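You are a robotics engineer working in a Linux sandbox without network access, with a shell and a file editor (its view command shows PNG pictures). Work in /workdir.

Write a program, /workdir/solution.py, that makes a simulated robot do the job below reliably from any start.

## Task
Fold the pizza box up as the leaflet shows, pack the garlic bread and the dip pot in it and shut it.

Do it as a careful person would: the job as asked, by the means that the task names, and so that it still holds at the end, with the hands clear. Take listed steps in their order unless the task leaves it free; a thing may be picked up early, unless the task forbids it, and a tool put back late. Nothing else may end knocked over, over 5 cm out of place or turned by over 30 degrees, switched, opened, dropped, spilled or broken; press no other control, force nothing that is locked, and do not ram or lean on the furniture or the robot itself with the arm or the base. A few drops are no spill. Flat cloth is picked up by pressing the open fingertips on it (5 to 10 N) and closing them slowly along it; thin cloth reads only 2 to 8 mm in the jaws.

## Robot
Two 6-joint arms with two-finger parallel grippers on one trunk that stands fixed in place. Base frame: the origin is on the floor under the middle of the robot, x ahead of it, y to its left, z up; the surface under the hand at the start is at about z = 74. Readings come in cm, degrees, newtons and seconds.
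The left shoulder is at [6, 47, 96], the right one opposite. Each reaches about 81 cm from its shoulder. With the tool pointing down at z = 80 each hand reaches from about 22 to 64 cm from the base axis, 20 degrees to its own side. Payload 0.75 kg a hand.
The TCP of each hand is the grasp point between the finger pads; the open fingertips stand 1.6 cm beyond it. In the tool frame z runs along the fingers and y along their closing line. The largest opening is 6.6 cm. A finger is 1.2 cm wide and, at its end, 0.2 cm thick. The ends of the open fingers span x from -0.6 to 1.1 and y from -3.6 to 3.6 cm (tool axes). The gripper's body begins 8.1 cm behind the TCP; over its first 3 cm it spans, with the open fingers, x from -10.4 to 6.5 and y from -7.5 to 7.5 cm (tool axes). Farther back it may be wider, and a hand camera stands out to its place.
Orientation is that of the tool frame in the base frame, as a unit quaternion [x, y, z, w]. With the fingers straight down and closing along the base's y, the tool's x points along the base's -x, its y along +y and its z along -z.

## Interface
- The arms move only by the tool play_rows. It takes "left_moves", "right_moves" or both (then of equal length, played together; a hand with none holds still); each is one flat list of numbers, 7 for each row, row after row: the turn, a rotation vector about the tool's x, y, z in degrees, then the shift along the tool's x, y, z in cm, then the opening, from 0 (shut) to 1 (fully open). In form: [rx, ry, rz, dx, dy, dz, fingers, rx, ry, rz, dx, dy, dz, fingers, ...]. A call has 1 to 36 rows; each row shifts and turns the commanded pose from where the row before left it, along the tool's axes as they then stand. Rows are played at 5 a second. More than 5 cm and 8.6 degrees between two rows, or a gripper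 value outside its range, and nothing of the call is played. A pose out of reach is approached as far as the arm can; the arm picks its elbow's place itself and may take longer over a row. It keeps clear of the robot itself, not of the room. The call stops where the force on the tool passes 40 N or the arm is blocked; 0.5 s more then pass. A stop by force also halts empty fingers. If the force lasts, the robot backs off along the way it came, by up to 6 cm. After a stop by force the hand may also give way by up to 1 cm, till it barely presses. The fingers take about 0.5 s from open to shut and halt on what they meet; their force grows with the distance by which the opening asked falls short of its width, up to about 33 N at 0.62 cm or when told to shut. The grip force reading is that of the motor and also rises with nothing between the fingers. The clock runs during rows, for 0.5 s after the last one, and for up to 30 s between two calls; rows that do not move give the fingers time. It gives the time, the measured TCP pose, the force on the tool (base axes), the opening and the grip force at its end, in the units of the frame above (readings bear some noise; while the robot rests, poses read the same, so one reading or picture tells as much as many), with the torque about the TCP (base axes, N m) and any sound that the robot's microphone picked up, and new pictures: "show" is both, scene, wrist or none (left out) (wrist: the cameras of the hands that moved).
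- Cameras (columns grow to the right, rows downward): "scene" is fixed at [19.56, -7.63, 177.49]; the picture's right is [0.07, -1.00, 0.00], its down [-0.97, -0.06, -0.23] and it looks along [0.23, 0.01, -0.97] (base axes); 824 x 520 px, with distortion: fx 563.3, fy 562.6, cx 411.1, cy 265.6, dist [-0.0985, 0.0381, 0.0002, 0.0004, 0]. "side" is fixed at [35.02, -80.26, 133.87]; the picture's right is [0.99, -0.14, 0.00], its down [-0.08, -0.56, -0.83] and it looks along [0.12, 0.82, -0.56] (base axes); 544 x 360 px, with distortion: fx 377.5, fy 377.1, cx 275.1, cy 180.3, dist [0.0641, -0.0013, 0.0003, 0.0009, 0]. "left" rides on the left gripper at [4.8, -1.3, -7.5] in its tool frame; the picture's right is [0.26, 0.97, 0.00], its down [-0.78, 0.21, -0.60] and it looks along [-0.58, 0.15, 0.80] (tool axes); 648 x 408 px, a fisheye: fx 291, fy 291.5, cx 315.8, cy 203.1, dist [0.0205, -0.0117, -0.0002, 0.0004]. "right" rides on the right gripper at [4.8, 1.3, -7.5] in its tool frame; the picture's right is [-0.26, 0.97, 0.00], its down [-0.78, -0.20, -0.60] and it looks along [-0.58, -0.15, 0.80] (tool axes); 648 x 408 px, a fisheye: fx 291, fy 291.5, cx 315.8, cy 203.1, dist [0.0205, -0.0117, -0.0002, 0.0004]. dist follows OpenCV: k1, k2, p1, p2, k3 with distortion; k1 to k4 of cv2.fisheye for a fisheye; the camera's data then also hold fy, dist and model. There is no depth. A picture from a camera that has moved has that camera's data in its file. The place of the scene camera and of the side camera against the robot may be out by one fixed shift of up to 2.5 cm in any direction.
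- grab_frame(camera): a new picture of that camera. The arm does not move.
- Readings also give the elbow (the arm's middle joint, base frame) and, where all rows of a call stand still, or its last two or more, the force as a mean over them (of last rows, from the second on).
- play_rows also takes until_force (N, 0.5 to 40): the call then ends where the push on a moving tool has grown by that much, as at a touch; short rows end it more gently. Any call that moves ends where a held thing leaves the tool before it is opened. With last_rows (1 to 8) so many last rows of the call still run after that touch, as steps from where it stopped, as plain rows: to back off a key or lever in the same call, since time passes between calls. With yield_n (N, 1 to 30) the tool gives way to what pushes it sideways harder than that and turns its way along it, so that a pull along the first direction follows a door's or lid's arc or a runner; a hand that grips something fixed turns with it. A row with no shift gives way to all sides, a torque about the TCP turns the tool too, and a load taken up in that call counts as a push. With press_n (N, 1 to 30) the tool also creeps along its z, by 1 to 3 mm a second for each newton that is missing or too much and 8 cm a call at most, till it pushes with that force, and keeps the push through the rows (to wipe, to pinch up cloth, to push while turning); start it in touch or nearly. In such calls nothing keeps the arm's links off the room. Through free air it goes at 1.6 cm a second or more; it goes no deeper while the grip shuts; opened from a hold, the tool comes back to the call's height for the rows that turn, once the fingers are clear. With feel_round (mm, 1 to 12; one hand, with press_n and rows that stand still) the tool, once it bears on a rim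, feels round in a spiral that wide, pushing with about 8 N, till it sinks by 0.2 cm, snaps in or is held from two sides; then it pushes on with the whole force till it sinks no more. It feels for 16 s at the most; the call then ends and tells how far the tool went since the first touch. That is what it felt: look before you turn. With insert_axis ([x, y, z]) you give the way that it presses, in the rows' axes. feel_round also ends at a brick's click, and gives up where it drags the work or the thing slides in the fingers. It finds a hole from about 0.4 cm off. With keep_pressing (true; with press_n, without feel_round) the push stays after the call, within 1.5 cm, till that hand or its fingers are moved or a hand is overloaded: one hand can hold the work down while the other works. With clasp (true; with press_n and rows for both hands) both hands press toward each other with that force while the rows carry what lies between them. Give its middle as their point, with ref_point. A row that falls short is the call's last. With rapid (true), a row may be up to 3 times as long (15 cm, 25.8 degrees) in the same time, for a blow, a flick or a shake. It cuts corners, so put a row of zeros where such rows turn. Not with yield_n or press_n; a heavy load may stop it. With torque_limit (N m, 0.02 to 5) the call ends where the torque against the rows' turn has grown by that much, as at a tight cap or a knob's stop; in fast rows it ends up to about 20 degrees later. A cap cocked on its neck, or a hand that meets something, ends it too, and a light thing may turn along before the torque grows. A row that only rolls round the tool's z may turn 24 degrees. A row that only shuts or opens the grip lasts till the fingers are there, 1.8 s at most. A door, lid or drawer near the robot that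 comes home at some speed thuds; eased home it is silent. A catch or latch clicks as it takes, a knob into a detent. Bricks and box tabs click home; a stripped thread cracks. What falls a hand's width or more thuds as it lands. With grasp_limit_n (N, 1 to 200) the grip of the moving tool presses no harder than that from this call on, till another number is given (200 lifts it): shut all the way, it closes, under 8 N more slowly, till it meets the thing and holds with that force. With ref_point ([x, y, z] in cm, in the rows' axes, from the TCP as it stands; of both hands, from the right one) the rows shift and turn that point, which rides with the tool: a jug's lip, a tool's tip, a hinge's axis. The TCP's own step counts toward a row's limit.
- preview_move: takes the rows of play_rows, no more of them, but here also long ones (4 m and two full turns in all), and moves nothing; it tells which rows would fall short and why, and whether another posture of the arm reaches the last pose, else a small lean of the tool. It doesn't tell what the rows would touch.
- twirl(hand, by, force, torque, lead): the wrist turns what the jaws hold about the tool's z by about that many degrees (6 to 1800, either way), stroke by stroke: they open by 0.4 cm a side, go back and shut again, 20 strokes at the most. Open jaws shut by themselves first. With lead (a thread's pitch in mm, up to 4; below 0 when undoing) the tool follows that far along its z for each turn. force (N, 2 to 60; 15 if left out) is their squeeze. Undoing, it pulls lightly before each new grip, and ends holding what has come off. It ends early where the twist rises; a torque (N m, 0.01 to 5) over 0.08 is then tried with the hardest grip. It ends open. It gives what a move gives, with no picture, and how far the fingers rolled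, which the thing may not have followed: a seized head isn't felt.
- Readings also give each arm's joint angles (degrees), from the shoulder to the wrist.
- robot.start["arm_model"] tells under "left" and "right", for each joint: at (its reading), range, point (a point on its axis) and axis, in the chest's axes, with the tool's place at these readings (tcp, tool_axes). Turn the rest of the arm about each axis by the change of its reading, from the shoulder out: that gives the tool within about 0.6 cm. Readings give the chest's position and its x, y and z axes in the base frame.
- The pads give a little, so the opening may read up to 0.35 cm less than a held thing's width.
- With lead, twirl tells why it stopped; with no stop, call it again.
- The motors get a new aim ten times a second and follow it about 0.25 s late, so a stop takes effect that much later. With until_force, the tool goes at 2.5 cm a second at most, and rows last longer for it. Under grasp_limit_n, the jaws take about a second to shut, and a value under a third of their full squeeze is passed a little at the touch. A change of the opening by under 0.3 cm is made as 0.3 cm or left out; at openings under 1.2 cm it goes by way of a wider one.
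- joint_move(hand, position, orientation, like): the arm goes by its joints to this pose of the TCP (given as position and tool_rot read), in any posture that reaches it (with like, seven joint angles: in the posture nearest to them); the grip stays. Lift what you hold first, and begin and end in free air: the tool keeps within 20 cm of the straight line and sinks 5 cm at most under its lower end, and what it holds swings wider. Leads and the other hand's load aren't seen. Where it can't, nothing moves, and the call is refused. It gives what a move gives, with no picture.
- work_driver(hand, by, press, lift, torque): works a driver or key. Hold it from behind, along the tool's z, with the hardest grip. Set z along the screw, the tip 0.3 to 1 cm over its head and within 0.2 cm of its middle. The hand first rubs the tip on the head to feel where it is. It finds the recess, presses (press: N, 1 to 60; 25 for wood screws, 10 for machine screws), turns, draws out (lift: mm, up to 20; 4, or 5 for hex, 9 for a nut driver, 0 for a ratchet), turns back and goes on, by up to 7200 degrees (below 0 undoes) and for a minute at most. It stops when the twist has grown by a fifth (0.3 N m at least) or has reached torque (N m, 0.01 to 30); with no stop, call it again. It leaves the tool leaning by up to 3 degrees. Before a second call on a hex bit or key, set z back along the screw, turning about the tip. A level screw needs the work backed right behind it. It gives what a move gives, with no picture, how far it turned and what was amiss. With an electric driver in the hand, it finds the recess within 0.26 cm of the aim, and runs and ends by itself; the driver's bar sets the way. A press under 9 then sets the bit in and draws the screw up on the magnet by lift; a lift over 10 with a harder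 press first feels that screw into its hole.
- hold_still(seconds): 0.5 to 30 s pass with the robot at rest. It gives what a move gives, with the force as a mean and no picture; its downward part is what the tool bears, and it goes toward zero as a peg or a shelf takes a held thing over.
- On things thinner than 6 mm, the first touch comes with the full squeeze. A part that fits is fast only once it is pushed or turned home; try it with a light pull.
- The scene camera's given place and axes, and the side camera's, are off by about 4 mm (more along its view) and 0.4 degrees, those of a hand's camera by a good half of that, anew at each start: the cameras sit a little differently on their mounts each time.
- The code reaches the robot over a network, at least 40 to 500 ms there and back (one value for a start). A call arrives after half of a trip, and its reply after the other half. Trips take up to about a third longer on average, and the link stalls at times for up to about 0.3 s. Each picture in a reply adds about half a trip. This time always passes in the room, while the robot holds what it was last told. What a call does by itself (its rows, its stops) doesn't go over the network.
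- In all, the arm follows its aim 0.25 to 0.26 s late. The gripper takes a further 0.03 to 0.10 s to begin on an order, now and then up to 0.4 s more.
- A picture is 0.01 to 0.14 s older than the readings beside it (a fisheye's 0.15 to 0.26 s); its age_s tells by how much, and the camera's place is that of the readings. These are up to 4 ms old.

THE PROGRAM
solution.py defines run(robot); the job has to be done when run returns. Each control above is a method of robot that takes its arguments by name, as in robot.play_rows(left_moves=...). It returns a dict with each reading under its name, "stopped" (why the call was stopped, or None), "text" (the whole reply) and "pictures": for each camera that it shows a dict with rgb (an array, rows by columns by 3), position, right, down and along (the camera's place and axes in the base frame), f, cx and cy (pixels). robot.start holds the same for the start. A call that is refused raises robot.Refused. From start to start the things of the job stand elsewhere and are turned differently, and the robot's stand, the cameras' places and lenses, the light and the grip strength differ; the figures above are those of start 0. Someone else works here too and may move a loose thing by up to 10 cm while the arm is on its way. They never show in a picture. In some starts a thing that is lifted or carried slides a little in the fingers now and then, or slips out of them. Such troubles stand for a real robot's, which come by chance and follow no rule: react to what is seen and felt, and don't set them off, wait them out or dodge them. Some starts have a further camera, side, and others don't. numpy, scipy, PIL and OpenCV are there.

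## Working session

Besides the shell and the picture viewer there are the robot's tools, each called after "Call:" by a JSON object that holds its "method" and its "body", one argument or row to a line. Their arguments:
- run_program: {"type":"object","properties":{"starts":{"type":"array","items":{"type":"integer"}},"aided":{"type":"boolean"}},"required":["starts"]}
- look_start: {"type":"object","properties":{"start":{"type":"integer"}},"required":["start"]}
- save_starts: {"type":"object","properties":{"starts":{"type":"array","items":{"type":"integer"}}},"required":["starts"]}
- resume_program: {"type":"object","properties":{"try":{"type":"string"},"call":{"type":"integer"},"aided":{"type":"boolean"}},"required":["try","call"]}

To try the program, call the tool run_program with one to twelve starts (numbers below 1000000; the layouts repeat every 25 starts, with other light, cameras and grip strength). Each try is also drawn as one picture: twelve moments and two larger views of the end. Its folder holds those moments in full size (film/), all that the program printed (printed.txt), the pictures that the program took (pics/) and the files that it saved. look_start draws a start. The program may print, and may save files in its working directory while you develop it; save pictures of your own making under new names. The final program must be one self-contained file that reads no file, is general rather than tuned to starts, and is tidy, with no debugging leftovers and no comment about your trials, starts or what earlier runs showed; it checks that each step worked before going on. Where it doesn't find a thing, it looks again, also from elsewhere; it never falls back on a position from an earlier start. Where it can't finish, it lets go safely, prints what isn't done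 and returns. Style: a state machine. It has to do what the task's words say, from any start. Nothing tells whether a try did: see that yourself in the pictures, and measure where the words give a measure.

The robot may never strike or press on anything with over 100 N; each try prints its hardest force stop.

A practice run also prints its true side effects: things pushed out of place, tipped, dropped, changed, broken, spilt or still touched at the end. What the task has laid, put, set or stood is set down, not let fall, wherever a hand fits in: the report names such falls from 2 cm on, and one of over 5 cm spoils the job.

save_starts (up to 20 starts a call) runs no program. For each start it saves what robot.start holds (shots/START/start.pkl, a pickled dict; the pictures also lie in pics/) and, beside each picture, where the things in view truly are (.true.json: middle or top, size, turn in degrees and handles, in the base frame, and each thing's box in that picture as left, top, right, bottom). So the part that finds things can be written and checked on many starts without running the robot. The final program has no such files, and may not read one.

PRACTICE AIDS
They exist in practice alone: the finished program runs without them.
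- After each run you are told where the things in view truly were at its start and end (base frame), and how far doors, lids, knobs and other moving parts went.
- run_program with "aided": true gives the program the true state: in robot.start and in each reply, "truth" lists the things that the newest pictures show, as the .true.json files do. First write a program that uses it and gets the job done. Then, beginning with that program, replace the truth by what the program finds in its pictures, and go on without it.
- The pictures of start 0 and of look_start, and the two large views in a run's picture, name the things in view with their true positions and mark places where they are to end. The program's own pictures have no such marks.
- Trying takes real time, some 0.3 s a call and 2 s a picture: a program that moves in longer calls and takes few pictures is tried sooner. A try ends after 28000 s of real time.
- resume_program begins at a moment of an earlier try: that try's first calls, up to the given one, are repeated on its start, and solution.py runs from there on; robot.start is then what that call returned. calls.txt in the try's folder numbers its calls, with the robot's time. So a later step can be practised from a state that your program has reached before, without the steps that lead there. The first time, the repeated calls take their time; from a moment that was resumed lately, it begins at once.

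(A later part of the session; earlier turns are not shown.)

```bash
cd /workdir && cat src/g_job.py src/h_main.py
```

```text
# ---------------------------------------------------------------- the job

SQUEEZE = {"garlic bread": 4.5, "dip pot": 8}
HELD = (3.8, 5.25)
CARRIER = {"garlic bread": "left", "dip pot": "right"}
EAR_TURN = {"back": 156, "front": 150}
EAR_IN = {"back": 80, "front": 76}
WING_IN = 87
PAD_TILT = 14
FRONT_CHAIN = ("front", "top", "inner")
EARS = [name for name in CREASES if "ear" in name.split()]
PATIENCE = 5    # setbacks that are borne in one state

# Each state: what it is to do, and the kinds of creases that may have moved if it fails.
STATES = {
    "survey": ("finding the blank", ()),
    "make_room": ("making room for the blank", ()),
    "position": ("sliding the blank into reach", ()),
    "sides": ("raising the sides", ("side", "ear")),
    "ears": ("turning the ears in", ("side", "ear")),
    "hook": ("creasing the top of the front wall", ("front", "top", "ear")),
    "front_wall": ("locking the front wall", ("front", "top", "inner")),
    "back_wall": ("raising the back wall", ("back", "lid")),
    "wings": ("turning the wings in", ("back", "lid", "wing")),
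    "crease_wings": ("creasing the wings", ("back", "lid", "wing")),
    "flap": ("turning the flap in", ("back", "lid", "flap")),
    "pack": ("packing the garlic bread and the dip pot", ("back", "lid")),
    "shut": ("shutting the lid", ("back", "lid", "flap")),
}


class Job(Hands):
    """The state machine. A state is a method that does a step, checks it, and names the next state."""

    latched = False    # whether the front wall's tabs are home

    def look(self, **ranges):
        """Find the box anew; for the creases named: the least, the likely and the most angle."""
        return self.eyes.look(ranges)

    def about(self, less, more, *creases):
        """Ranges round the angles last seen."""
        return {name: self.box.angles[name] + np.array([-less, 0, more]) for name in creases}

    def find(self, name):
        """The bread or the pot; if it is hidden, the hands get out of the way."""
        for make_way in (None, self.stand_back, self.step_aside):
            if make_way:
                make_way()
            if thing := self.eyes.find(name):
                return thing
        raise Failed(f"the {name} is not to be seen")

    # -------- before folding

    def survey(self):
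        self.step_aside()
        share = self.eyes.survey()
        self.step_aside()
        place = self.box.place
        if share < 0.7 or np.any(np.abs(self.look().place - place) > [0.5, 0.5, 1.5]):
            raise Failed("the views of the blank do not agree")
        return "make_room"

    def make_room(self):
        """Lay the bread and the pot aside if the blank or the hands need their place."""
        for name, hand in CARRIER.items():
            arm = self.rig.arms[hand]
            x, y = (self.find(name).outline() * [1, arm.side, 0]).min(0)[:2]
            if not (y > 48 or (x > 49 and y > 36) if arm is self.fore else x > 50 and y > 42):
                self.carry(name, np.array([57, arm.side * 49, TABLE]), -X)
                self.travel(arm, self.aside(arm))
        return "position"

    def position(self):
        self.slide_to(self.station(39, -8, -18), 1.2)
        return "sides"

    def slide_to(self, goal, within):
        for attempt in range(9):
            off = goal - self.look().place
            if np.linalg.norm(off[:2]) < within and abs(off[2]) < 4:
                if attempt:
                    self.stand_back()
                return
            place = self.box.place + off * [1, 1, 1.25] / max(1, abs(off[2]) / 30)
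            self.slide(place)
            self.eyes.expect((place + self.box.place) / 2, np.abs(place - self.box.place) / 2)
        raise Failed("the blank does not slide into reach")

    # -------- sides and ears

    def sides(self):
        for name in ("far", "near"):
            for attempt in range(7):
                if self.box.angles[name + " side"] > 80:
                    break
                if attempt == 6:
                    raise Failed(f"the {name} side does not come up")
                self.slide_to(self.station(39, -8, -18), 2.5)
                self.fold_side(name)
        return "ears"

    def hold_for(self, sign, v):
        """Hold the card down beside a crease that runs along the box. Returns the hand that is to fold it, and its axes."""
        arm, away = (self.fore, 48) if sign > 0 else (self.aft, 40)
        holder, box = self.other(arm), self.box
        self.stand(holder, box.at(0, v), leaning(31, polar(away, self.own(holder), -sign * box.U)[0], -box.U), 17 if sign > 0 else 20)
        return arm, leaning(25, self.own(arm), -box.U)

    def fold_over(self, arm, R, sign, hinge, length, start, upto, height):
        out = sign * self.box.U
        if sign > 0:
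            self.sweep(arm, turn(cross(Z, out) * 8) @ R, hinge, out, length, start, upto, 6, 10, height)
        else:
            self.sweep(arm, R, hinge, out, length, start, upto, 6, 10, height, heel=14)

    def fold_side(self, name):
        sign, side = SIDES[name], name + " side"
        v, height = 1.5 if sign > 0 else 3.0, 8
        arm, R = self.hold_for(sign, v)
        box = self.look()
        for push in (14, 13, 15, 14, 12):
            if box.angles[side] < 13:
                out = sign * box.U
                self.pry(arm, peg(R, -out), box.at(sign * 9.17, v - sign * 0.7), out, 4.87, push, 8, 36, height,
                         brace=push - 4 if sign < 0 else 0)
                box, height = self.eyes.look({side: (0, 8, 40)}), 2
        if box.angles[side] >= 6:
            self.fold_over(arm, R, sign, box.at(sign * 9.17, v - sign * 6), 4.87, box.angles[side], 154, 8 if box.angles[side] > 15 else height)
        self.stand_back()
        self.eyes.look({side: (0, 88, 110), name + " front ear": (-60, -20, 5), name + " back ear": (-60, -20, 5)})

    def ears(self):
        tries = collections.Counter()
        while loose := self.ears_out(0, *(["back"] if self.latched else EAR_IN)):
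            name, end = loose[0]
            if tries[name, end] == 3:
                raise Failed(f"the {name} {end} ear does not stay in")
            self.fold_ear(name, end, EAR_TURN[end] + (0, 7, 12)[tries[name, end]])
            tries[name, end] += 1
        return "back_wall" if self.latched else "hook"

    def ears_out(self, by, *ends):
        """An ear that stands out blocks the wall that is to come up behind it."""
        return [(name, end) for name in SIDES for end in ends if self.box.angles[f"{name} {end} ear"] < EAR_IN[end] - by]

    def fold_ear(self, name, end, upto):
        sign, way, ear = SIDES[name], 1 if end == "back" else -1, f"{name} {end} ear"
        arm = self.aft if way > 0 else self.fore
        holder = self.other(arm)
        place = (34, 2 - 2 * way, -10) if sign > 0 else (40, -3 - 3 * way, -10 if way > 0 else 0)
        crowded = self.box.angles[f"{name} {'front' if way > 0 else 'back'} ear"] > 30
        self.haul(holder, self.side_grip(holder, sign, -way * (5.2 if crowded else 5.8)), self.station(*place))
        box = self.eyes.look({name + " side": (80, 90, 100)} | self.about(25, 15, ear))

        def at(angle, pull):
            along, round_ = polar(angle, way * box.V, -sign * box.U)
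            point = box.at(sign * 9.17, way * 9.32, 2.7) + 4.2 * along
            R = tool_axes(-Z + along * (along @ self.relief(arm, point)), sign * along)
            return Pose(point + 0.3 * pull * round_, R, 0.9, 1.5 * pull * round_)

        last = self.fork(arm, at, np.clip(box.angles[ear], -20, 80), upto, Z, 8)
        self.go(arm, last.but(5 * Z))
        self.let_go(holder)
        self.stand_back()
        self.eyes.look(self.about(40, 15, *EARS) | {ear: (-50, 84, 110), name + " side": (70, 88, 105)})

    # -------- the front wall

    def hook(self):
        """Crease the top of the front wall, so that one hand can roll it over the ears."""
        if self.box.angles["top"] > 50:
            return "front_wall"
        self.haul(self.aft, self.side_grip(self.aft, 1, 2), self.station(35.5, 2.5, 0))
        self.let_go(self.aft)
        box = self.look()
        if box.angles["top"] < 20:
            self.stand(self.aft, box.at(0, 0), leaning(25, box.V, -box.U), 17)
            self.loosen(self.fore, "inner", -19.97, ("front",), 0.8, (8, 10, 6), 5, 40)
            self.bend_top()
        self.stand(self.aft, self.box.at(0, 2), leaning(27, self.box.V, -self.box.U), 17)
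        box = self.look(front=(0, 5, 20), top=(0, 35, 60))
        R = leaning(25, 0.15 * box.U - box.V, -box.U)
        self.sweep(self.fore, R, box.at(0, -14.55), -box.V, 5.42, box.angles["front"] + box.angles["top"], 130, 4, 5, 2)
        if self.look(front=(0, 8, 25), top=(0, 70, 100)).angles["top"] < 50:
            raise Failed("the top of the front wall does not take its crease")
        return "front_wall"

    def loosen(self, arm, panel, v, creases, enough, pushes, pull, upto):
        """Pry up an end of the blank till its edge stays off the table."""
        box, way = self.look(), np.sign(v)
        for attempt in range(8):
            if box.on(panel, [0, v, -CARD / 2])[2] > TABLE + enough:
                return
            out = way * box.V
            self.pry(arm, pad(leaning(PAD_TILT, out, -box.U), -out, 3.2), box.at(0, way * 9.65), out, abs(v) - 9.65,
                     pushes[attempt % len(pushes)], pull, upto, 8 if attempt == 0 else 2)
            box = self.eyes.look({crease: (0, 3, 22) for crease in creases})
        raise Failed("an end of the blank does not come off the table")

    def bend_top(self):
        box = self.box
        R = leaning(35, 0.15 * box.U - box.V, -box.U)
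        _, v, height = box.local(box.on("inner", [0, -19.97, 0]))
        self.travel(self.fore, pad(R, box.V, 2.6)(box.at(0, v - 1.2, 0.5)), 2)
        self.go(self.fore, pad(R, box.V, 2.6)(box.at(0, v + 0.6 * (min(height, 2) - 0.5), 0.25)), step=0.5)
        self.rig.settle(self.fore)
        self.stand(self.aft, box.at(0, -12.4), leaning(35, box.V, -box.U), 17)
        box = self.look(front=(0, 0, 5), top=(0, 4, 15))

        def at(angle, pull=0):
            along, round_ = polar(angle, -box.V, Z)
            finger = pad(R, box.V, np.interp(angle, [10, 55], [2.6, 1.6]))
            return finger(box.at(0, -14.55) + 4.8 * along, pull * (round_ - 0.6 * along))

        self.go(self.fore, *[at(a, 7) for a in range(6, 36, 5)], *[at(a, 5) for a in range(40, 71, 6)])
        self.dwell(3)
        self.go(self.fore, at(55), at(40), at(30).but(-1.5 * box.V), step=1.2)

    def front_wall(self):
        if self.box.angles["front"] < 35 and self.ears_out(6, "front"):
            return "ears"
        self.stand(self.aft, self.box.at(0, 5.5), leaning(27, self.box.V, -self.box.U))
        if self.look().angles["front"] < 35:
            self.raise_front()
            if self.look(front=(0, 50, 70)).angles["front"] < 35:
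                raise Failed("the front wall does not come up")
        rolled, self.rig.heard = self.box.angles["front"] > 72, ""
        if rolled:
            self.travel(self.fore, self.straddle(-10.2, 0.6, 0, 4))
        else:
            self.roll_over()
        clicked = self.work_tabs_home()
        self.let_go(self.fore)
        self.stand_back()
        upright = self.look(front=(35, 90, 95), top=(60, 84, 105), inner=(0, 96, 105)).angles["front"] > 72
        self.latched = upright and (clicked or rolled)
        if not self.latched:
            raise Failed("the tabs of the inner wall are not in their slots")
        return "back_wall"

    def raise_front(self):
        box = self.box
        finger = peg(leaning(38, 0.15 * box.U - box.V, -box.U), box.V)

        def at(angle, pull=0, off=0):
            along, round_ = polar(angle, -box.V, Z)
            point = (box.at(0, -9.65 - off, 0.15) + np.interp(angle, [20, 50], [5.0, 4.0]) * along
                     - np.interp(angle, [20, 50, 90], [0.3, 0.6, 0.15]) * round_)
            return finger(point, pull * (round_ - np.interp(angle, [20, 60], [1.2, 0]) * along))

        self.travel(self.fore, at(6, 0, 3.2).but(0.3 * Z), 7)
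        self.go(self.fore, at(6, 0, 1), at(6), at(6, 2), *[at(a, 5) for a in range(10, 46, 5)], step=0.6)
        self.go(self.fore, *[at(a, 5) for a in range(48, 89, 5)])
        self.dwell(5)
        self.go(self.fore, *[at(a) for a in (80, 70, 60, 50)], at(45, 0, 1.5), step=1.2)

    def straddle(self, v, height, lean, width, force=NO_PUSH):
        """The fore hand astride the front wall, given by the tip of its outer finger."""
        box = self.box
        R = tool_axes(-Z + tan(lean) * box.V + np.interp(lean, [10, 30], [0.12, -0.1]) * box.U, -box.U)
        return pad(R, box.V, width)(box.at(0, v, height), force)

    def roll_over(self):
        """The outer finger holds the wall upright while the inner one turns the inner wall down."""
        box, arm = self.box, self.fore
        front, top, inner = (box.angles[name] for name in FRONT_CHAIN)

        def contact(front, top, inner, radius):
            return box.local(box.but(front=front, top=top, inner=inner).on("inner", [0, -15.24 - radius, -CARD / 2]))[1:]

        def span(point, outer_height, force):
            dv, dh = point - [-9.8, min(outer_height, point[1])]
            return self.straddle(-9.8, point[1] - dh, np.degrees(np.arctan2(dh, dv)), np.hypot(dv, dh), force)

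        lean, top = 44, min(top + 4, 90)
        width = (contact(90, top, inner, 2.4)[0] + 9.8) / cos(lean)
        rising = [self.straddle(*(contact(a, top, inner, 2.4) - width * np.array([cos(lean), sin(lean)])), lean, width, push * box.V)
                  for a, push in zip(np.linspace(front, 90, 7), (0, 2, 3, 4, 4, 4, 4))]
        self.travel(arm, rising[0].but(0.6 * Z - 1.5 * box.V), 8)
        self.rig.settle(arm)
        self.go(arm, *rising, step=1)
        held = box.local(rising[-1].tip)[2] - width / 2 * sin(lean)
        self.go(arm, *[span(contact(90, top + t * (92 - top), inner, 2.4 + 1.3 * t), held + t * (3.4 - held), 3 * box.V - 4 * t * Z)
                       for t in np.linspace(0.2, 1, 5)], step=0.5, swing=3)
        for angles in ((10, 20, 30), (40, 50, 60)):
            self.go(arm, *[span(contact(90, 92, max(a, inner), 3.7), 3.4, 3 * cos(a) * box.V - 6 * cos(a) * Z) for a in angles], step=0.4, swing=3)
        self.go(arm, self.straddle(-9.9, 0.6, 0, 3.1), step=0.3)

    def work_tabs_home(self):
        """Squeeze the double wall and rock it: the tabs creep over the floor till they click into their slots."""
        arm = self.fore
        squeeze = arm.goal.but(width=0, force=NO_PUSH)
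        self.go(arm, squeeze, squeeze, squeeze)
        for lean in (4, 12, 4, -4) * 8:
            if "click" in self.rig.heard:
                break
            pose = self.straddle(-9.8, 0.6, lean, arm.width, -6 * self.box.V).but(width=0)
            self.go(arm, pose, pose)
        pose = self.straddle(-9.8, 0.6, 0, arm.width).but(width=0)
        self.go(arm, pose, pose)
        return "click" in self.rig.heard
< truncated lines 304-329 >
...lf.go(self.aft, *down, down[-1].but(3 * box.V + 3 * Z))
        angles = self.look(back=(0, 22 if again else 32, 70), lid=(0, 8, 35)).angles
        if angles["back"] < 5 or angles["back"] + angles["lid"] < 16:
            self.stand_back()
            self.eyes.look(self.about(40, 15, "near back ear", "far back ear"))
            raise Failed("the back wall does not come up")
        self.haul(self.fore, self.front_grip, self.station(38.5, -1, 3))
        self.let_go(self.fore)
        return "flap" if again else "wings"

    def see_lid(self, **ranges):
        return self.eyes.look(self.about(20, 12, "back") | self.about(10, 10, "lid") | ranges)

    def wings(self):
        """Start the wings' creases while the lid is up."""
        box = self.see_lid()
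        self.stand(self.fore, box.at(0, 4), leaning(25, -box.V, -box.U), 14)
        for name in ("far", "near"):
            for attempt in range(4):
                if self.see_lid(**({name + " wing": (0, 45, 90)} if attempt else {})).angles[name + " wing"] > 20:
                    break
                if attempt == 3:
                    raise Failed(f"the {name} wing does not take its crease")
                self.fork_wing(name)
                self.stand_back(self.aft)
        self.stand(self.aft, self.box.at(0, 23), tool_axes(-Z, self.box.V), 8, self.box.height() + 4)
        self.dwell(4)
        self.stand_back()
        self.look(back=(-2, 2, 25), lid=(-10, 1, 10))
        return "crease_wings"

    def crease_wings(self):
        """Turn the wings right over on the table, so that they spring back to a little over square."""
        for name in ("far", "near"):
            sign, wing = SIDES[name], name + " wing"
            for upto in (162, 168, 174, None):
                if self.box.angles[wing] > WING_IN + 3 * bool(upto):
                    break
                if not upto:
                    raise Failed(f"the {wing} does not stay in")
                self.haul(self.fore, self.front_grip, self.station(35.5, -29, -12))
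                self.let_go(self.fore)
                arm, R = self.hold_for(sign, 27 if sign > 0 else 22.5)
                box = self.look(back=(-3, 2, 15), lid=(-10, 0, 10))
                self.fold_over(arm, R, sign, box.at(sign * 8.7, 21.5 if sign > 0 else 28), 4.14, box.angles[wing], upto, 8)
                self.stand_back()
                self.eyes.look({wing: (20, 96, 125), "back": (-3, 2, 15), "lid": (-10, 1, 10)})
        self.haul(self.fore, self.front_grip, self.station(35.5, 2.5, 0))
        self.let_go(self.fore)
        return "back_wall"

    def fork_wing(self, name):
        box, sign = self.box, SIDES[name]
        across, up, normal = box.frame("lid")[0].T

        def at(angle, pull):
            along, round_ = polar(angle, sign * across, normal)
            slope = np.interp(along @ box.U, [-1, -0.7, 0, 1], [0, 0.22, 0.7, 0.12])
            point = box.on("lid", [sign * 8.7, 28.8, 0]) + (3.2 - 1.5 * slope) * along
            return Pose(point + 0.25 * pull * round_, tool_axes(-up - slope * along, along), 0.6, pull * round_)

        last = self.fork(self.aft, at, box.angles[name + " wing"], 105, up, box.height() + 4, 2)
        self.go(self.aft, last.but(5 * up))

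    def flap(self):
        """The flap is left springy: its push on the inner wall keeps the lid shut."""
        for attempt in range(4):
            self.stand_back()
            box = self.see_lid(flap=(-10, 56 if attempt else self.box.angles["flap"], 85))
            if box.angles["flap"] > 48:
                return "pack"
            _, up, normal = box.frame("lid")[0].T

            def at(angle, _):
                along = polar(angle, up, normal)[0]
                return Pose(box.on("lid", [0, 32.87, 0]) + 1.2 * along, tool_axes(-along, -box.U), 0.6)

            last = self.fork(self.aft, at, box.angles["flap"], 116, up, box.height() + 4, 4)
            self.go(self.aft, last.but(-5 * last.R[:, 2]))
        raise Failed("the flap does not take its crease")

    # -------- the bread and the pot

    def grasp_for(self, arm, thing, place, way):
        """Tool axes for taking a thing and for setting it down lengthwise along 'way', leaning that way."""
        def strain(point, R):
            q, stretch = arm.posture(Pose(point, R, 0))
            return (max(0, stretch - 52) ** 2 + max(0, 22 - stretch) ** 2 + max(0, 28 - q[4]) + max(0, q[4] - 100)
                    + max(0, abs(q[5]) - 150))

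        best = (np.inf,)
        for end in thing.ends():
            for lean, tip in itertools.product((0, 10, 20, 30), (0, -6, 6, -12, 12)):
                R = turn(end * tip) @ leaning(lean, end, end)
                S = turn(Z * np.degrees(np.arctan2(cross(end, way)[2], end @ way))) @ R
                cost = strain(thing.centre, R) + strain(place, S) + 0.05 * lean + 0.05 * tip ** 2 + abs(arm.posture(Pose(thing.centre, R, 0))[0][5]) / 200
                best = min(best, (cost, R, S), key=lambda choice: choice[0])
        return best[1:]

    def hover(self, arm, name, place, way):
        """Bring the open hand over a thing. Returns its poses for taking the thing and for setting it down."""
        thing = None
        for _ in range(6):
            thing = before = thing or self.find(name)
            R, S = self.grasp_for(arm, thing, place, way)
            lift = (0.35 + 0.52 * abs(R[2, 0]) + 3.3 * abs(R[2, 1])) * Z
            near = np.linalg.norm(arm.goal.tip - thing.centre) < 9
            self.travel(arm, Pose(thing.centre + lift + 5 * Z, R, OPENING), 0 if near else self.box.height() + 5)
            self.rig.settle(arm)
            thing = self.eyes.close_up(thing, arm)
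            if thing and thing.distance(before) < 0.5:
                return Pose(thing.centre + lift, R, OPENING), Pose(place + lift, S, 0)
        raise Failed(f"the {name} does not stay in its place")

    def carry(self, name, place, way, route=()):
        """Take a thing, carry it low by way of some points, and set it down."""
        arm = self.rig.arms[CARRIER[name]]
        grasp, down = self.hover(arm, name, place, way)
        self.go(arm, grasp.but(2 * Z), grasp, step=1)
        for _ in range(7):
            before = arm.width
            self.go(arm, *[grasp.but(width=0)] * 4, grasp_limit_n=SQUEEZE[name])
            if before - arm.width < 0.12:
                if arm.width < HELD[1]:
                    break
                grasp, down = grasp.but(0.2 * Z), down.but(0.2 * Z)    # fingers that rub on the table do not close
        width = arm.width
        if HELD[0] < width < HELD[1]:
            self.go(arm, grasp.but(1.5 * Z, width=0), step=0.8, free=True, carrying=True)
        if not HELD[0] < arm.width < HELD[1] or width - arm.width > 0.4:
            raise Failed(f"the {name} is not in the fingers")
        stops = [arm.goal.but(Z), *[down.but(point - place) for point in route or [place + 2.5 * Z]]]
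        legs = [pose for a, b in zip(stops, stops[1:]) for pose in arm.across(a, b)]
        if not self.rig.move({arm: [stops[0], *legs, down.but(1.5 * Z)]}, free=True, carrying=True):
            if not self.grips(arm, name, width):
                raise Failed(f"the {name} has slipped out of the fingers")
            self.go(arm, *self.over(arm, down.but(1.5 * Z), stops[-1].tip[2] - TABLE), free=True, carrying=True)
        self.go(arm, down, down.but(-0.1 * Z), step=0.5, carrying=True)
        free = down.but(width=min(OPENING, arm.width + 1.2))
        self.go(arm, free, free, free, free.but(8 * Z), grasp_limit_n=FULL_GRIP)

    def grips(self, arm, name, width):
        """Whether the jaws, squeezing anew, still stand at about that width."""
        self.go(arm, *[arm.goal.but(width=0)] * 4, grasp_limit_n=SQUEEZE[name])
        return width - arm.width < 0.4

    def pack(self):
        for name in ("dip pot", "garlic bread"):
            arm = self.rig.arms[CARRIER[name]]
            box = self.see_lid()
            if not self.packed(name):
                u, v = (3.3, 3.5 if arm is self.aft else -3.5) if name == "dip pot" else (-2.8, 0.3)
                route = [(18, 24, 2.5), (15, 13, 6.3)] if arm is self.aft else [(u + 6, -26, 2.5), (u + 3, -19, 6.3)]
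                self.carry(name, box.at(u, v, CARD), self.own(arm), [box.at(*point) for point in route + [(u, v, 6.3)]])
                self.stand_back()
                if not self.packed(name):
                    raise Failed(f"the {name} does not lie in the box")
        return "shut"

    def packed(self, name):
        u, v, _ = np.abs(self.box.local(self.find(name).outline())).max(0)
        return u < 7.8 and v < 8.5

    # -------- shutting

    def shut(self):
        if not self.is_shut():
            self.lower_lid()
            for attempt in range(4):
                if self.tuck():
                    break
            self.stand_back()
            self.dwell(3)
            self.look(back=(20, 88, 95), lid=(20, 94, 100), flap=(20, 85, 100))
            if not self.is_shut():
                raise Failed("the lid does not stay shut")
        return "done"

    def is_shut(self):
        angles = self.box.angles
        return angles["back"] > 80 and angles["back"] + angles["lid"] > 173

    def on_lid(self, back, lid, radius, lean, width=SHUT, force=0):
        """The aft hand's upper finger on the outside of the lid, at a radius from the lid's crease."""
        box, R = self.box, leaning(lean, self.box.V, -self.box.U)
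        point = box.but(back=back, lid=lid).on("lid", [0, 14.55 + radius, -0.27])
        return Pose(point - R[:, 1] * np.sign(R[2, 1]) * (width / 2 + 0.1), R, width, -force * Z)

    def astride(self, lid, force=0):
        """The aft hand with one finger on the lid and the other behind the back wall."""
        return self.on_lid(90, lid, 5.2, np.interp(lid, [55, 68, 80], [40, 37, 33]), OPENING, force)

    def lower_lid(self):
        """Bring the lid over till it is ajar; the fore hand keeps the box from sliding away."""
        box, fore, aft = self.see_lid(), self.fore, self.aft
        stop = peg(leaning(50, -box.V, -box.U), box.V)
        self.travel(fore, stop(box.at(0, -10.6, 3.3)), 9)
        self.go(fore, stop(box.at(0, -9.9, 3.3)), step=0.4)
        back, lid = box.angles["back"], box.angles["lid"]
        steps = [(55, 5, 16, 48), (75, 14, 14, 45), (85, 25, 9, 45)]
        if back + lid < 50:
            steps = [(back, lid, 16.5, 50), (back + 10, lid, 16, 50), *steps]
        else:
            steps = [(back, lid, 10, 45), *[step for step in steps if step[0] + step[1] > back + lid]]
        behind = self.on_lid(*steps[0]).but(-1.6 * box.frame("lid")[0][:, 2])
        self.travel(aft, behind.but(5 * box.V + Z), box.height() + 4)
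        self.go(aft, behind)
        self.go(aft, *[self.on_lid(*step) for step in steps[1:]], self.on_lid(90, 40, 5.5, 42, 4), self.astride(55), self.astride(68), step=1.2)

    def tuck(self):
        """The fore hand bends the flap in, leads it down behind the front wall and presses the lid home."""
        fore, aft = self.fore, self.aft
        R = leaning(38, -self.box.V, -self.box.U)
        clear = Pose(self.box.at(0, -15, 8), R, SHUT)
        self.go(fore, *fore.across(fore.goal, fore.goal.but(-2.5 * self.box.V)), clear, free=True)
        self.go(aft, self.astride(70), step=0.5)
        box = self.look(back=(80, 89, 95), lid=(55, 64, 85), flap=(30, 55, 85))
        back, lid, flap = (box.angles[name] for name in ("back", "lid", "flap"))

        def at(back, lid, flap, push=0, off=0):
            R_flap, _ = box.but(back=back, lid=lid, flap=flap).frame("flap")
            point = box.but(back=back, lid=lid, flap=flap).on("flap", [0, 32.87 + 2.8, -CARD / 2 - 0.3 - off])
            return Pose(point, R, SHUT, push * R_flap[:, 2])

        self.go(fore, at(back, lid, flap, 0, 1.2), free=True)
        self.rig.settle(fore)
        self.go(fore, *[at(back, lid, a, np.interp(a, [flap, 107], [0, 8])) for a in np.linspace(flap, 107, 8)], step=0.5)
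        lids = np.linspace(lid, 170 - back, 6)[1:]
        self.together({fore: [at(back, a, 102, 8) for a in lids], aft: [self.astride(a, 5) for a in lids]}, step=5)
        self.go(aft, self.astride(82, 9))
        clear = fore.goal.but(-2.5 * box.V + Z, force=NO_PUSH)
        self.go(fore, clear, step=0.6)
        if self.look(back=(78, 88, 95), lid=(70, 88, 97), flap=(20, 85, 105)).angles["flap"] < 58:
            return False

        def press(height, force=0):
            return Pose(box.at(0, -6.5, height), leaning(25, -box.V, -box.U), SHUT, -force * Z)

        self.go(fore, clear.but(5 * Z), press(11))
        heights = np.linspace(8.5, 5.3, 6)
        self.together({fore: [press(h, 4) for h in heights], aft: [self.astride(a, 6) for a in np.linspace(82, 90, 6)]}, step=5)
        self.go(fore, press(5.2, 7))
        home = box.local(fore.now().tip)[2] < 6.0
        if home:
            self.dwell(6)
            self.go(aft, self.astride(90).but(Z), self.astride(90).but(3 * Z + box.V), step=0.5)
        self.go(fore, press(5.8), press(9), step=0.6)
        return home

    # -------- running the states

    def withdraw(self):
        """Let go and lift the hands clear, by whichever way is free."""
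        self.rig.relax()
        for arm in self.rig.arms.values():
            width = arm.goal.width if arm.goal.width >= SHUT else min(OPENING, arm.width + 2.5)
            for way in (-arm.goal.R[:, 2], Z, unit(arm.shoulder - arm.goal.tip)):
                with contextlib.suppress(Failed):
                    pose = arm.goal.but(width=width)
                    self.go(arm, pose, pose, pose, pose.but(6 * way), grasp_limit_n=FULL_GRIP)
                    break

    def look_again(self, state):
        if self.box is not None and state != "survey":
            self.stand_back()
            self.eyes.look({name: (-50 if name in EARS else -3, angle, 110) for name, angle in self.box.angles.items()
                            if name.split()[-1] in STATES[state][1]})

    def run(self, state="survey"):
        setbacks, lost = collections.Counter(), False
        while state != "done" and setbacks[state] <= PATIENCE:
            try:
                if lost:
                    self.look_again(state)
                following, lost = getattr(self, state)(), False
                setbacks[state] += following in STATES and list(STATES).index(following) < list(STATES).index(state)
                state = following
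            except (Failed, self.rig.robot.Refused) as trouble:
                print(f"Setback in {STATES[state][0]}: {trouble}.")
                setbacks[state] += 1
                lost = True
                self.withdraw()
        if state == "done":
            print("The box is folded, packed and shut.")
        else:
            print("Not done: " + "; ".join(task for task, _ in list(STATES.values())[list(STATES).index(state):]) + ".")


def run(robot):
    rig = Rig(robot)
    Job(rig, Eyes(rig)).run()
```

```bash
cd /workdir && cat src/b_arm.py && grep -n "def meet" -A22 src_old4/f_act.py && cat sh.sh mk.sh
```

```text
# ---------------------------------------------------------------- arms

JOINTS = [0, 1, 3, 4, 5, 6]                                   # the entries of a joint reading that move
STIFFNESS = np.radians([165.0, 180.0, 380.0, 42.0, 110.0, 20.0])   # N m per degree
FRICTION = np.array([0.15, 0.43, 0.40, 0.20, 0.30, 0.24])     # lag of an unloaded joint
FRICTION_PER_LOAD = np.array([0.0, 0.09, 0.0, 0.0, 0.0, 0.0])
SAG_PER_LOAD = np.array([0.0, -0.18, -0.11, -1.0, -0.4, 0.0])


class Kinematics:
    def __init__(self, model, chest):
        self.zero = np.array(model["at"])[JOINTS]
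        self.points = np.array(model["point"])[JOINTS] + chest
        self.axes = np.array([unit(model["axis"][j]) for j in JOINTS])
        self.limits = np.array(model["range"])[JOINTS]
        self.tcp = np.array(model["tcp"]) + chest
        self.tool = Rotation.from_matrix(np.array(model["tool_axes"]).T).as_matrix()
        self.upright = self.chain(np.zeros(6))

    def chain(self, q):
        """TCP, tool axes, and a point and the axis of each joint."""
        R, t, points, axes = np.eye(3), np.zeros(3), [], []
        for axis, point, change in zip(self.axes, self.points, q - self.zero):
            points.append(R @ point + t)
            axes.append(R @ axis)
            S = turn(axis * change)
            t, R = t + R @ (point - S @ point), R @ S
        return R @ self.tcp + t, R @ self.tool, np.array(points), np.array(axes)

    def pose(self, q):
        return self.chain(q)[:2]

    def posture(self, p, R):
        """Joint angles for a TCP pose with the elbow up and the wrist bent down, and the arm's stretch."""
        tcp, _, points, axes = self.upright
        upper, lower = points[2] - points[1], points[4] - points[2]
        a, b = np.linalg.norm(upper), np.linalg.norm(lower)
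        wrist = p - np.linalg.norm(tcp - points[4]) * R[:, 2] - points[1]
        stretch, crook = np.linalg.norm(wrist), np.arctan2(upper[0], upper[2])
        bend = np.arccos(np.clip((stretch ** 2 - a * a - b * b) / (2 * a * b), -1, 1))
        rise = np.arccos(wrist[2] / stretch) - np.arctan2(b * np.sin(bend), a + b * np.cos(bend))
        yaw, shoulder, elbow = np.degrees([np.arctan2(wrist[1], wrist[0]), rise - crook, bend + crook])
        S = (turn(Z * yaw) @ turn(Y * (shoulder + elbow))).T @ R
        hand = np.degrees([np.arctan2(S[1, 2], S[0, 2]), np.arccos(np.clip(S[2, 2], -1, 1)), np.arctan2(S[2, 1], -S[2, 0])])
        return np.r_[yaw, shoulder, elbow, hand] * np.sign(axes.sum(1)), stretch

    def solve(self, p, R):
        """Exact joint angles for a TCP pose, or None."""
        q, _ = self.posture(p, R)
        for _ in range(12):
            at, S, points, axes = self.chain(q)
            error = np.r_[p - at, 20 * np.radians(turn_vector(R @ S.T))]
            if np.linalg.norm(error) < 0.003:
                inside = np.all((q > self.limits[:, 0] + 1) & (q < self.limits[:, 1] - 1))
                return q if inside else None
            J = np.c_[np.cross(axes, at - points), 20 * axes].T
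            step = np.degrees(np.linalg.solve(J.T @ J + 0.05 * np.eye(6), J.T @ error))
            q = q + step * min(1.0, 15 / np.abs(step).max())
        return None

    def torques(self, q, force):
        """Joint torques of the arm's own weight, and those that give a force at the fingertips."""
        p, R, points, axes = self.chain(q)
        masses = (((points[1] + points[2]) / 2, 7.8, 2), ((points[2] + points[4]) / 2, 6.9, 3), (p - 11 * R[:, 2], 8.8, 6))
        weight = np.zeros(6)
        for place, newtons, carried in masses:
            weight[:carried] -= newtons * np.cross(axes, place - points)[:carried, 2] / 100
        return weight, np.cross(axes, p + R @ TIP - points) @ force / 100


class Pose:
    """A goal of a hand: where the middle of the fingertips is, the tool axes, the opening and the push."""

    def __init__(self, tip, R, width, force=(0, 0, 0)):
        self.tip, self.R, self.width, self.force = np.asarray(tip, float), R, width, np.asarray(force, float)

    def but(self, by=(0, 0, 0), **changes):
        fields = dict(tip=self.tip + by, R=self.R, width=self.width, force=self.force)
        return Pose(**{**fields, **changes})

    def towards(self, other, t):
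        R = self.R @ turn(t * turn_vector(self.R.T @ other.R))
        return Pose(self.tip + t * (other.tip - self.tip), R, self.width + t * (other.width - self.width),
                    self.force + t * (other.force - self.force))


class Arm:
    """One arm: takes true fingertip poses and makes up for joint offsets, sag and friction."""

    def __init__(self, name, start):
        self.name = name
        self.side = 1 if name == "left" else -1
        self.kin = Kinematics(start["arm_model"][name], np.array(start["chest position"]))
        self.shoulder = self.kin.upright[2][1]
        self.offset = np.zeros(6)        # true joint angles less their readings
        self.trim = np.zeros((2, 6))     # learnt extra lag, running backwards and forwards
        self.way = np.ones(6)
        self.read(start)
        self.rest()
        self.command, self.adrift = self.reading, True

    def read(self, reply):
        self.joints = reply[self.name + "_joint angles"]
        self.q = np.array(self.joints)[JOINTS]
        self.width = reply[self.name + "_gripper_width"]
        self.reading = (np.array(reply[self.name + "_position"]),
                        Rotation.from_quat(reply[self.name + "_tool_rot"]).as_matrix())

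    def rest(self):
        """Take the present place as the goal."""
        self.aim, self.sent, self.goal = self.q, self.q, self.now()

    def now(self):
        p, R = self.kin.pose(self.q + self.offset)
        return Pose(p + R @ TIP, R, self.width)

    def posture(self, pose):
        return self.kin.posture(pose.tip - pose.R @ TIP, pose.R)

    def joints_for(self, pose):
        q = self.kin.solve(pose.tip - pose.R @ TIP, pose.R)
        return None if q is None else q - self.offset

    def across(self, start, end):
        """Waypoints on a straight line, with the tool turning the way its joints allow."""
        first, last = self.posture(start)[0], self.posture(end)[0]
        n = 1 + int(np.abs(last - first).max() / 30)
        return [start.towards(end, i / n).but(R=self.kin.pose(first + i / n * (last - first))[1]) for i in range(1, n)] + [end]

    def lag(self, q, way, force):
        """How far the command must lead the joints."""
        weight, push = self.kin.torques(q, force)
        friction = (FRICTION + FRICTION_PER_LOAD * np.abs(weight)) * way + (self.trim[1] - self.trim[0]) * way / 2
        return friction + SAG_PER_LOAD * weight + self.trim.mean(0) + push / STIFFNESS

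    def strained(self, q, force):
        """Joint angles with the little that a push moves them on."""
        return q + 0.25 * self.kin.torques(q, force)[1] / STIFFNESS

    def path(self, waypoints, step, swing):
        poses, last = [], self.goal
        for goal in waypoints:
            size = max(np.linalg.norm(goal.tip - last.tip) / step, np.linalg.norm(turn_vector(last.R.T @ goal.R)) / swing)
            n = max(1, int(np.ceil(size - 1e-6)))
            poses += [last.towards(goal, (i + 1) / n) for i in range(n)]
            last = goal
        return poses

    def plan(self, poses):
        """For each pose: itself, its joint angles, the joints' directions and the angles to ask for."""
        rows, q, way, turned_at = [], self.aim, self.way, self.strained(self.aim, self.goal.force)
        for pose in poses:
            before, q = q, self.joints_for(pose)
            if q is None or np.abs(q - before).max() > 60:
                raise Failed(f"the {self.name} hand does not reach {np.round(pose.tip, 1)}")
            at = self.strained(q, pose.force)
            way = np.where((at - turned_at) * way < -0.08, -way, way)
            turned_at = np.where((at - turned_at) * way > 0, at, turned_at)
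            rows.append((pose, q, way, q + self.lag(q, way, pose.force)))
        return rows

    def eased(self, plan, parts):
        """The plan in finer steps, so that the joints' friction is taken up by degrees."""
        asked = [self.sent] + [sent for *_, sent in plan]
        return [(*row[:3], a + (b - a) * (k + 1) / parts) for row, a, b in zip(plan, asked, asked[1:]) for k in range(parts)]

    def learn(self, before):
        """After a move through free air: note how far each joint that moved has lagged."""
        moved = (self.q - before) * self.way > 0.25
        surprise = np.clip(self.sent - self.q - self.lag(self.aim, self.way, np.zeros(3)), -0.8, 0.8)
        gain = np.array([0.5, 0.8, 0.7, 0.4, 0.4, 0.4])
        for row, sign in enumerate((-1, 1)):
            self.trim[row] += moved * gain * surprise * np.where(self.way == sign, 1.0, 0.3)


class Rig:
    """Both arms and the cameras."""

    def __init__(self, robot):
        self.robot = robot
        self.arms = {name: Arm(name, robot.start) for name in HANDS}
        self.cameras = list(robot.start["pictures"])
        self.heard = ""

    def take(self, reply):
        for arm in self.arms.values():
            arm.read(reply)
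        self.heard += reply["text"]
        return reply

    def pin(self, arm):
        """Rows count from the commanded pose, which no reading tells. A move by the joints on the spot sets it."""
        p, R = arm.kin.pose(arm.q + arm.lag(arm.q, np.zeros(6), np.zeros(3)))
        try:
            reply = self.take(self.robot.joint_move(hand=arm.name, position=p.tolist(), like=list(arm.joints),
                                                    orientation=Rotation.from_matrix(R).as_quat().tolist()))
        except self.robot.Refused:
            return
        arm.command, arm.adrift = (arm.reading, True) if reply["stopped"] else ((p, R), False)

    def move(self, paths, step=3.5, swing=7.5, free=False, carrying=False, ease=1, **options):
        """Play the waypoints of one or both arms together. False if the robot stopped on the way."""
        for arm in paths:
            if free and arm.adrift:
                self.pin(arm)
        plans = {arm: arm.eased(arm.plan(arm.path(way, step, swing)), ease) for arm, way in paths.items()}
        return self.play(plans, free, options, carrying)

    @staticmethod
    def rows(plans):
        """The plans as rows within the robot's limits; each with its step of the plan and the commanded pose."""
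        rows, commands = [], {arm: arm.command for arm in plans}
        for i in range(max(len(plan) for plan in plans.values())):
            steps = {arm: plan[min(i, len(plan) - 1)] for arm, plan in plans.items()}
            ends = {arm: arm.kin.pose(step[3]) for arm, step in steps.items()}
            shifts = {arm: ends[arm][0] - commands[arm][0] for arm in plans}
            turns = {arm: turn_vector(commands[arm][1].T @ ends[arm][1]) for arm in plans}
            parts = 1 + int(max(max(np.linalg.norm(shifts[a]) / 4.9, np.linalg.norm(turns[a]) / 8.5) for a in plans))
            for _ in range(parts):
                row = {}
                for arm, step in steps.items():
                    p, R = commands[arm]
                    opening = min(1.0, max(0.0, step[0].width / OPENING))
                    commands[arm] = (p + shifts[arm] / parts, R @ turn(turns[arm] / parts))
                    row[arm] = ([*(turns[arm] / parts), *(R.T @ shifts[arm] / parts), opening], step, commands[arm])
                rows.append(row)
        return rows

    def play(self, plans, free, options, carrying=False):
        """Card that slips in the jaws stops the robot too; unless something is carried, the move then goes on."""
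        before, rows = {arm: arm.q for arm in plans}, self.rows(plans)
        while rows:
            chunk = rows[:36]
            moves = {arm.name + "_moves": [float(v) for row in chunk for v in row[arm][0]] for arm in chunk[0]}
            reply = self.take(self.robot.play_rows(**moves, **options))
            if "out of reach" in reply["text"]:
                self.relax()
                raise Failed("a pose is out of reach")
            stop = reply["stopped"] and re.search(r"row (\d+)", reply["stopped"])
            done = min(int(stop.group(1)), len(chunk)) if stop else len(chunk)
            for arm, (_, step, command) in chunk[done - 1].items():
                (arm.goal, arm.aim, arm.way, arm.sent), arm.command = step, command
            rows = rows[done:]
            if reply["stopped"]:
                if carrying or "left the tool" not in reply["stopped"]:
                    self.relax()
                    return False
                self.pin_both()
                rows = self.rows({arm: [(arm.goal, arm.aim, arm.way, arm.sent)] + [row[arm][1] for row in rows if arm in row]
                                  for arm in self.arms.values()})
        if free:
            for arm in plans:
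                if not arm.adrift:
                    arm.learn(before[arm])
        return True

    def pin_both(self):
        """A stop leaves both arms commanded to about where they are."""
        for arm in self.arms.values():
            arm.command, arm.adrift = arm.reading, True
        for arm in self.arms.values():
            self.pin(arm)

    def relax(self):
        """Give up the goals of both arms."""
        self.pin_both()
        for arm in self.arms.values():
            width = arm.goal.width
            arm.rest()
            arm.goal.width = width

    def settle(self, *arms, within=0.12):
        """In free air: correct what is left of the error."""
        for _ in range(3):
            plans = {}
            for arm in arms:
                if np.linalg.norm(arm.now().tip - arm.goal.tip) > within:
                    error = arm.aim - arm.q
                    way = np.where(np.abs(error) > 0.11, np.sign(error), arm.way)
                    sent = np.where(way == arm.way, arm.sent + error * (error * way > 0.06), arm.aim + arm.lag(arm.aim, way, np.zeros(3)))
                    plans[arm] = [(arm.goal, arm.aim, way, sent)]
            if not plans:
                break
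            self.play(plans, True, {})

    def press(self, arm, force):
        """Push from where the tool touches. Friction is only partly made up for: it counts toward the force stop."""
        way = 0.6 * np.sign(arm.kin.torques(arm.q, force)[1])
        goal = arm.now().but(force=force, width=arm.goal.width)
        rows = [(goal, arm.q, np.sign(way), arm.q + arm.lag(arm.q, way * k, force * k)) for k in (0.6, 1.0)]
        return self.play({arm: rows}, False, {})

    def picture(self, camera):
        picture = self.robot.grab_frame(camera=camera)["pictures"][camera]
        return View(camera, picture, self.arms.get(camera))


135:    def meet(self, arm, finger, edge, out, height, overlap):
136-        """Run the fingertips along the table to a panel's edge. Returns how far from the expected place they stop."""
137-        def at(reach, level, force=NO_PUSH):
138-            return finger(edge + reach * out + level * Z, force)
139-
140-        self.travel(arm, at(0.8, 0.6), height)
141-        self.strive(arm, at(0.8, 0), at(0.8, -0.1, -2.5 * Z), step=0.35)
142-        floor = np.clip((arm.now().tip - at(0.8, 0).tip)[2], -0.3, 0.2)
143-        self.strive(arm, at(0.6, floor, -3 * Z), at(0.3, floor, -3 * Z - out), at(0, floor, -3 * Z - 2 * out),
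144-                    at(-overlap / 2, floor, -3 * Z - (2 + 10 * overlap) * out), step=0.35)
145-        return np.clip((arm.now().tip - at(0, 0).tip) @ out, -0.2, 0.35) * out + floor * Z
146-
147-    @staticmethod
148-    def rim(finger, hinge, out, length, angle, push, pull):
149-        """The fingertips at the rim of a panel that stands at the angle; they push towards the crease and pull round it."""
150-        along, round_ = polar(angle, out, Z)
151-        point = (hinge + (length - np.interp(angle, [45, 90, 130, 155], [0, 0.9, 0.8, 1.1])) * along
152-                 + np.interp(angle, [45, 100], [-0.1, 0.15]) * Z - np.interp(angle, [0, 90], [0, 0.15]) * round_
153-                 + np.interp(angle, [45, 75, 100], [0, 0.5, 0]) * out)
154-        return finger(point, pull * min(1, angle / 12) * round_ - push * np.interp(angle, [20, 45, 90], [1, 0.5, 0]) * along)
155-
156-    def pry(self, arm, finger, hinge, out, length, push, pull, upto, height, brace=0):
157-        """Lift a panel off the table by the friction of the fingertips on its edge, and let it spring back.
#!/bin/bash
# sh.sh RUN FROM TO : lines of detail.txt between two calls, without the idle ones
awk -v a=$2 -v b=$3 '{n=($1+0>0)?$1+0:(($2+0>0)?$2+0:$3+0)} n>=a && n<=b' /workdir/runs/$1*/detail.txt | grep -v -E '^[0-9]+ [a-z_]+  @|^CKPT' | sed -e 's/\[ */[/g; s/  */ /g; s/\. / /g; s/\.\]/]/g; s/-0 /0 /g' | cut -c1-170
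#!/bin/bash
# usage: mk.sh 'python code of run()'
cd /workdir; cat src/[a-g]_*.py dev/aid.py > solution.py; echo "$1" >> solution.py; python3 -m py_compile solution.py
```

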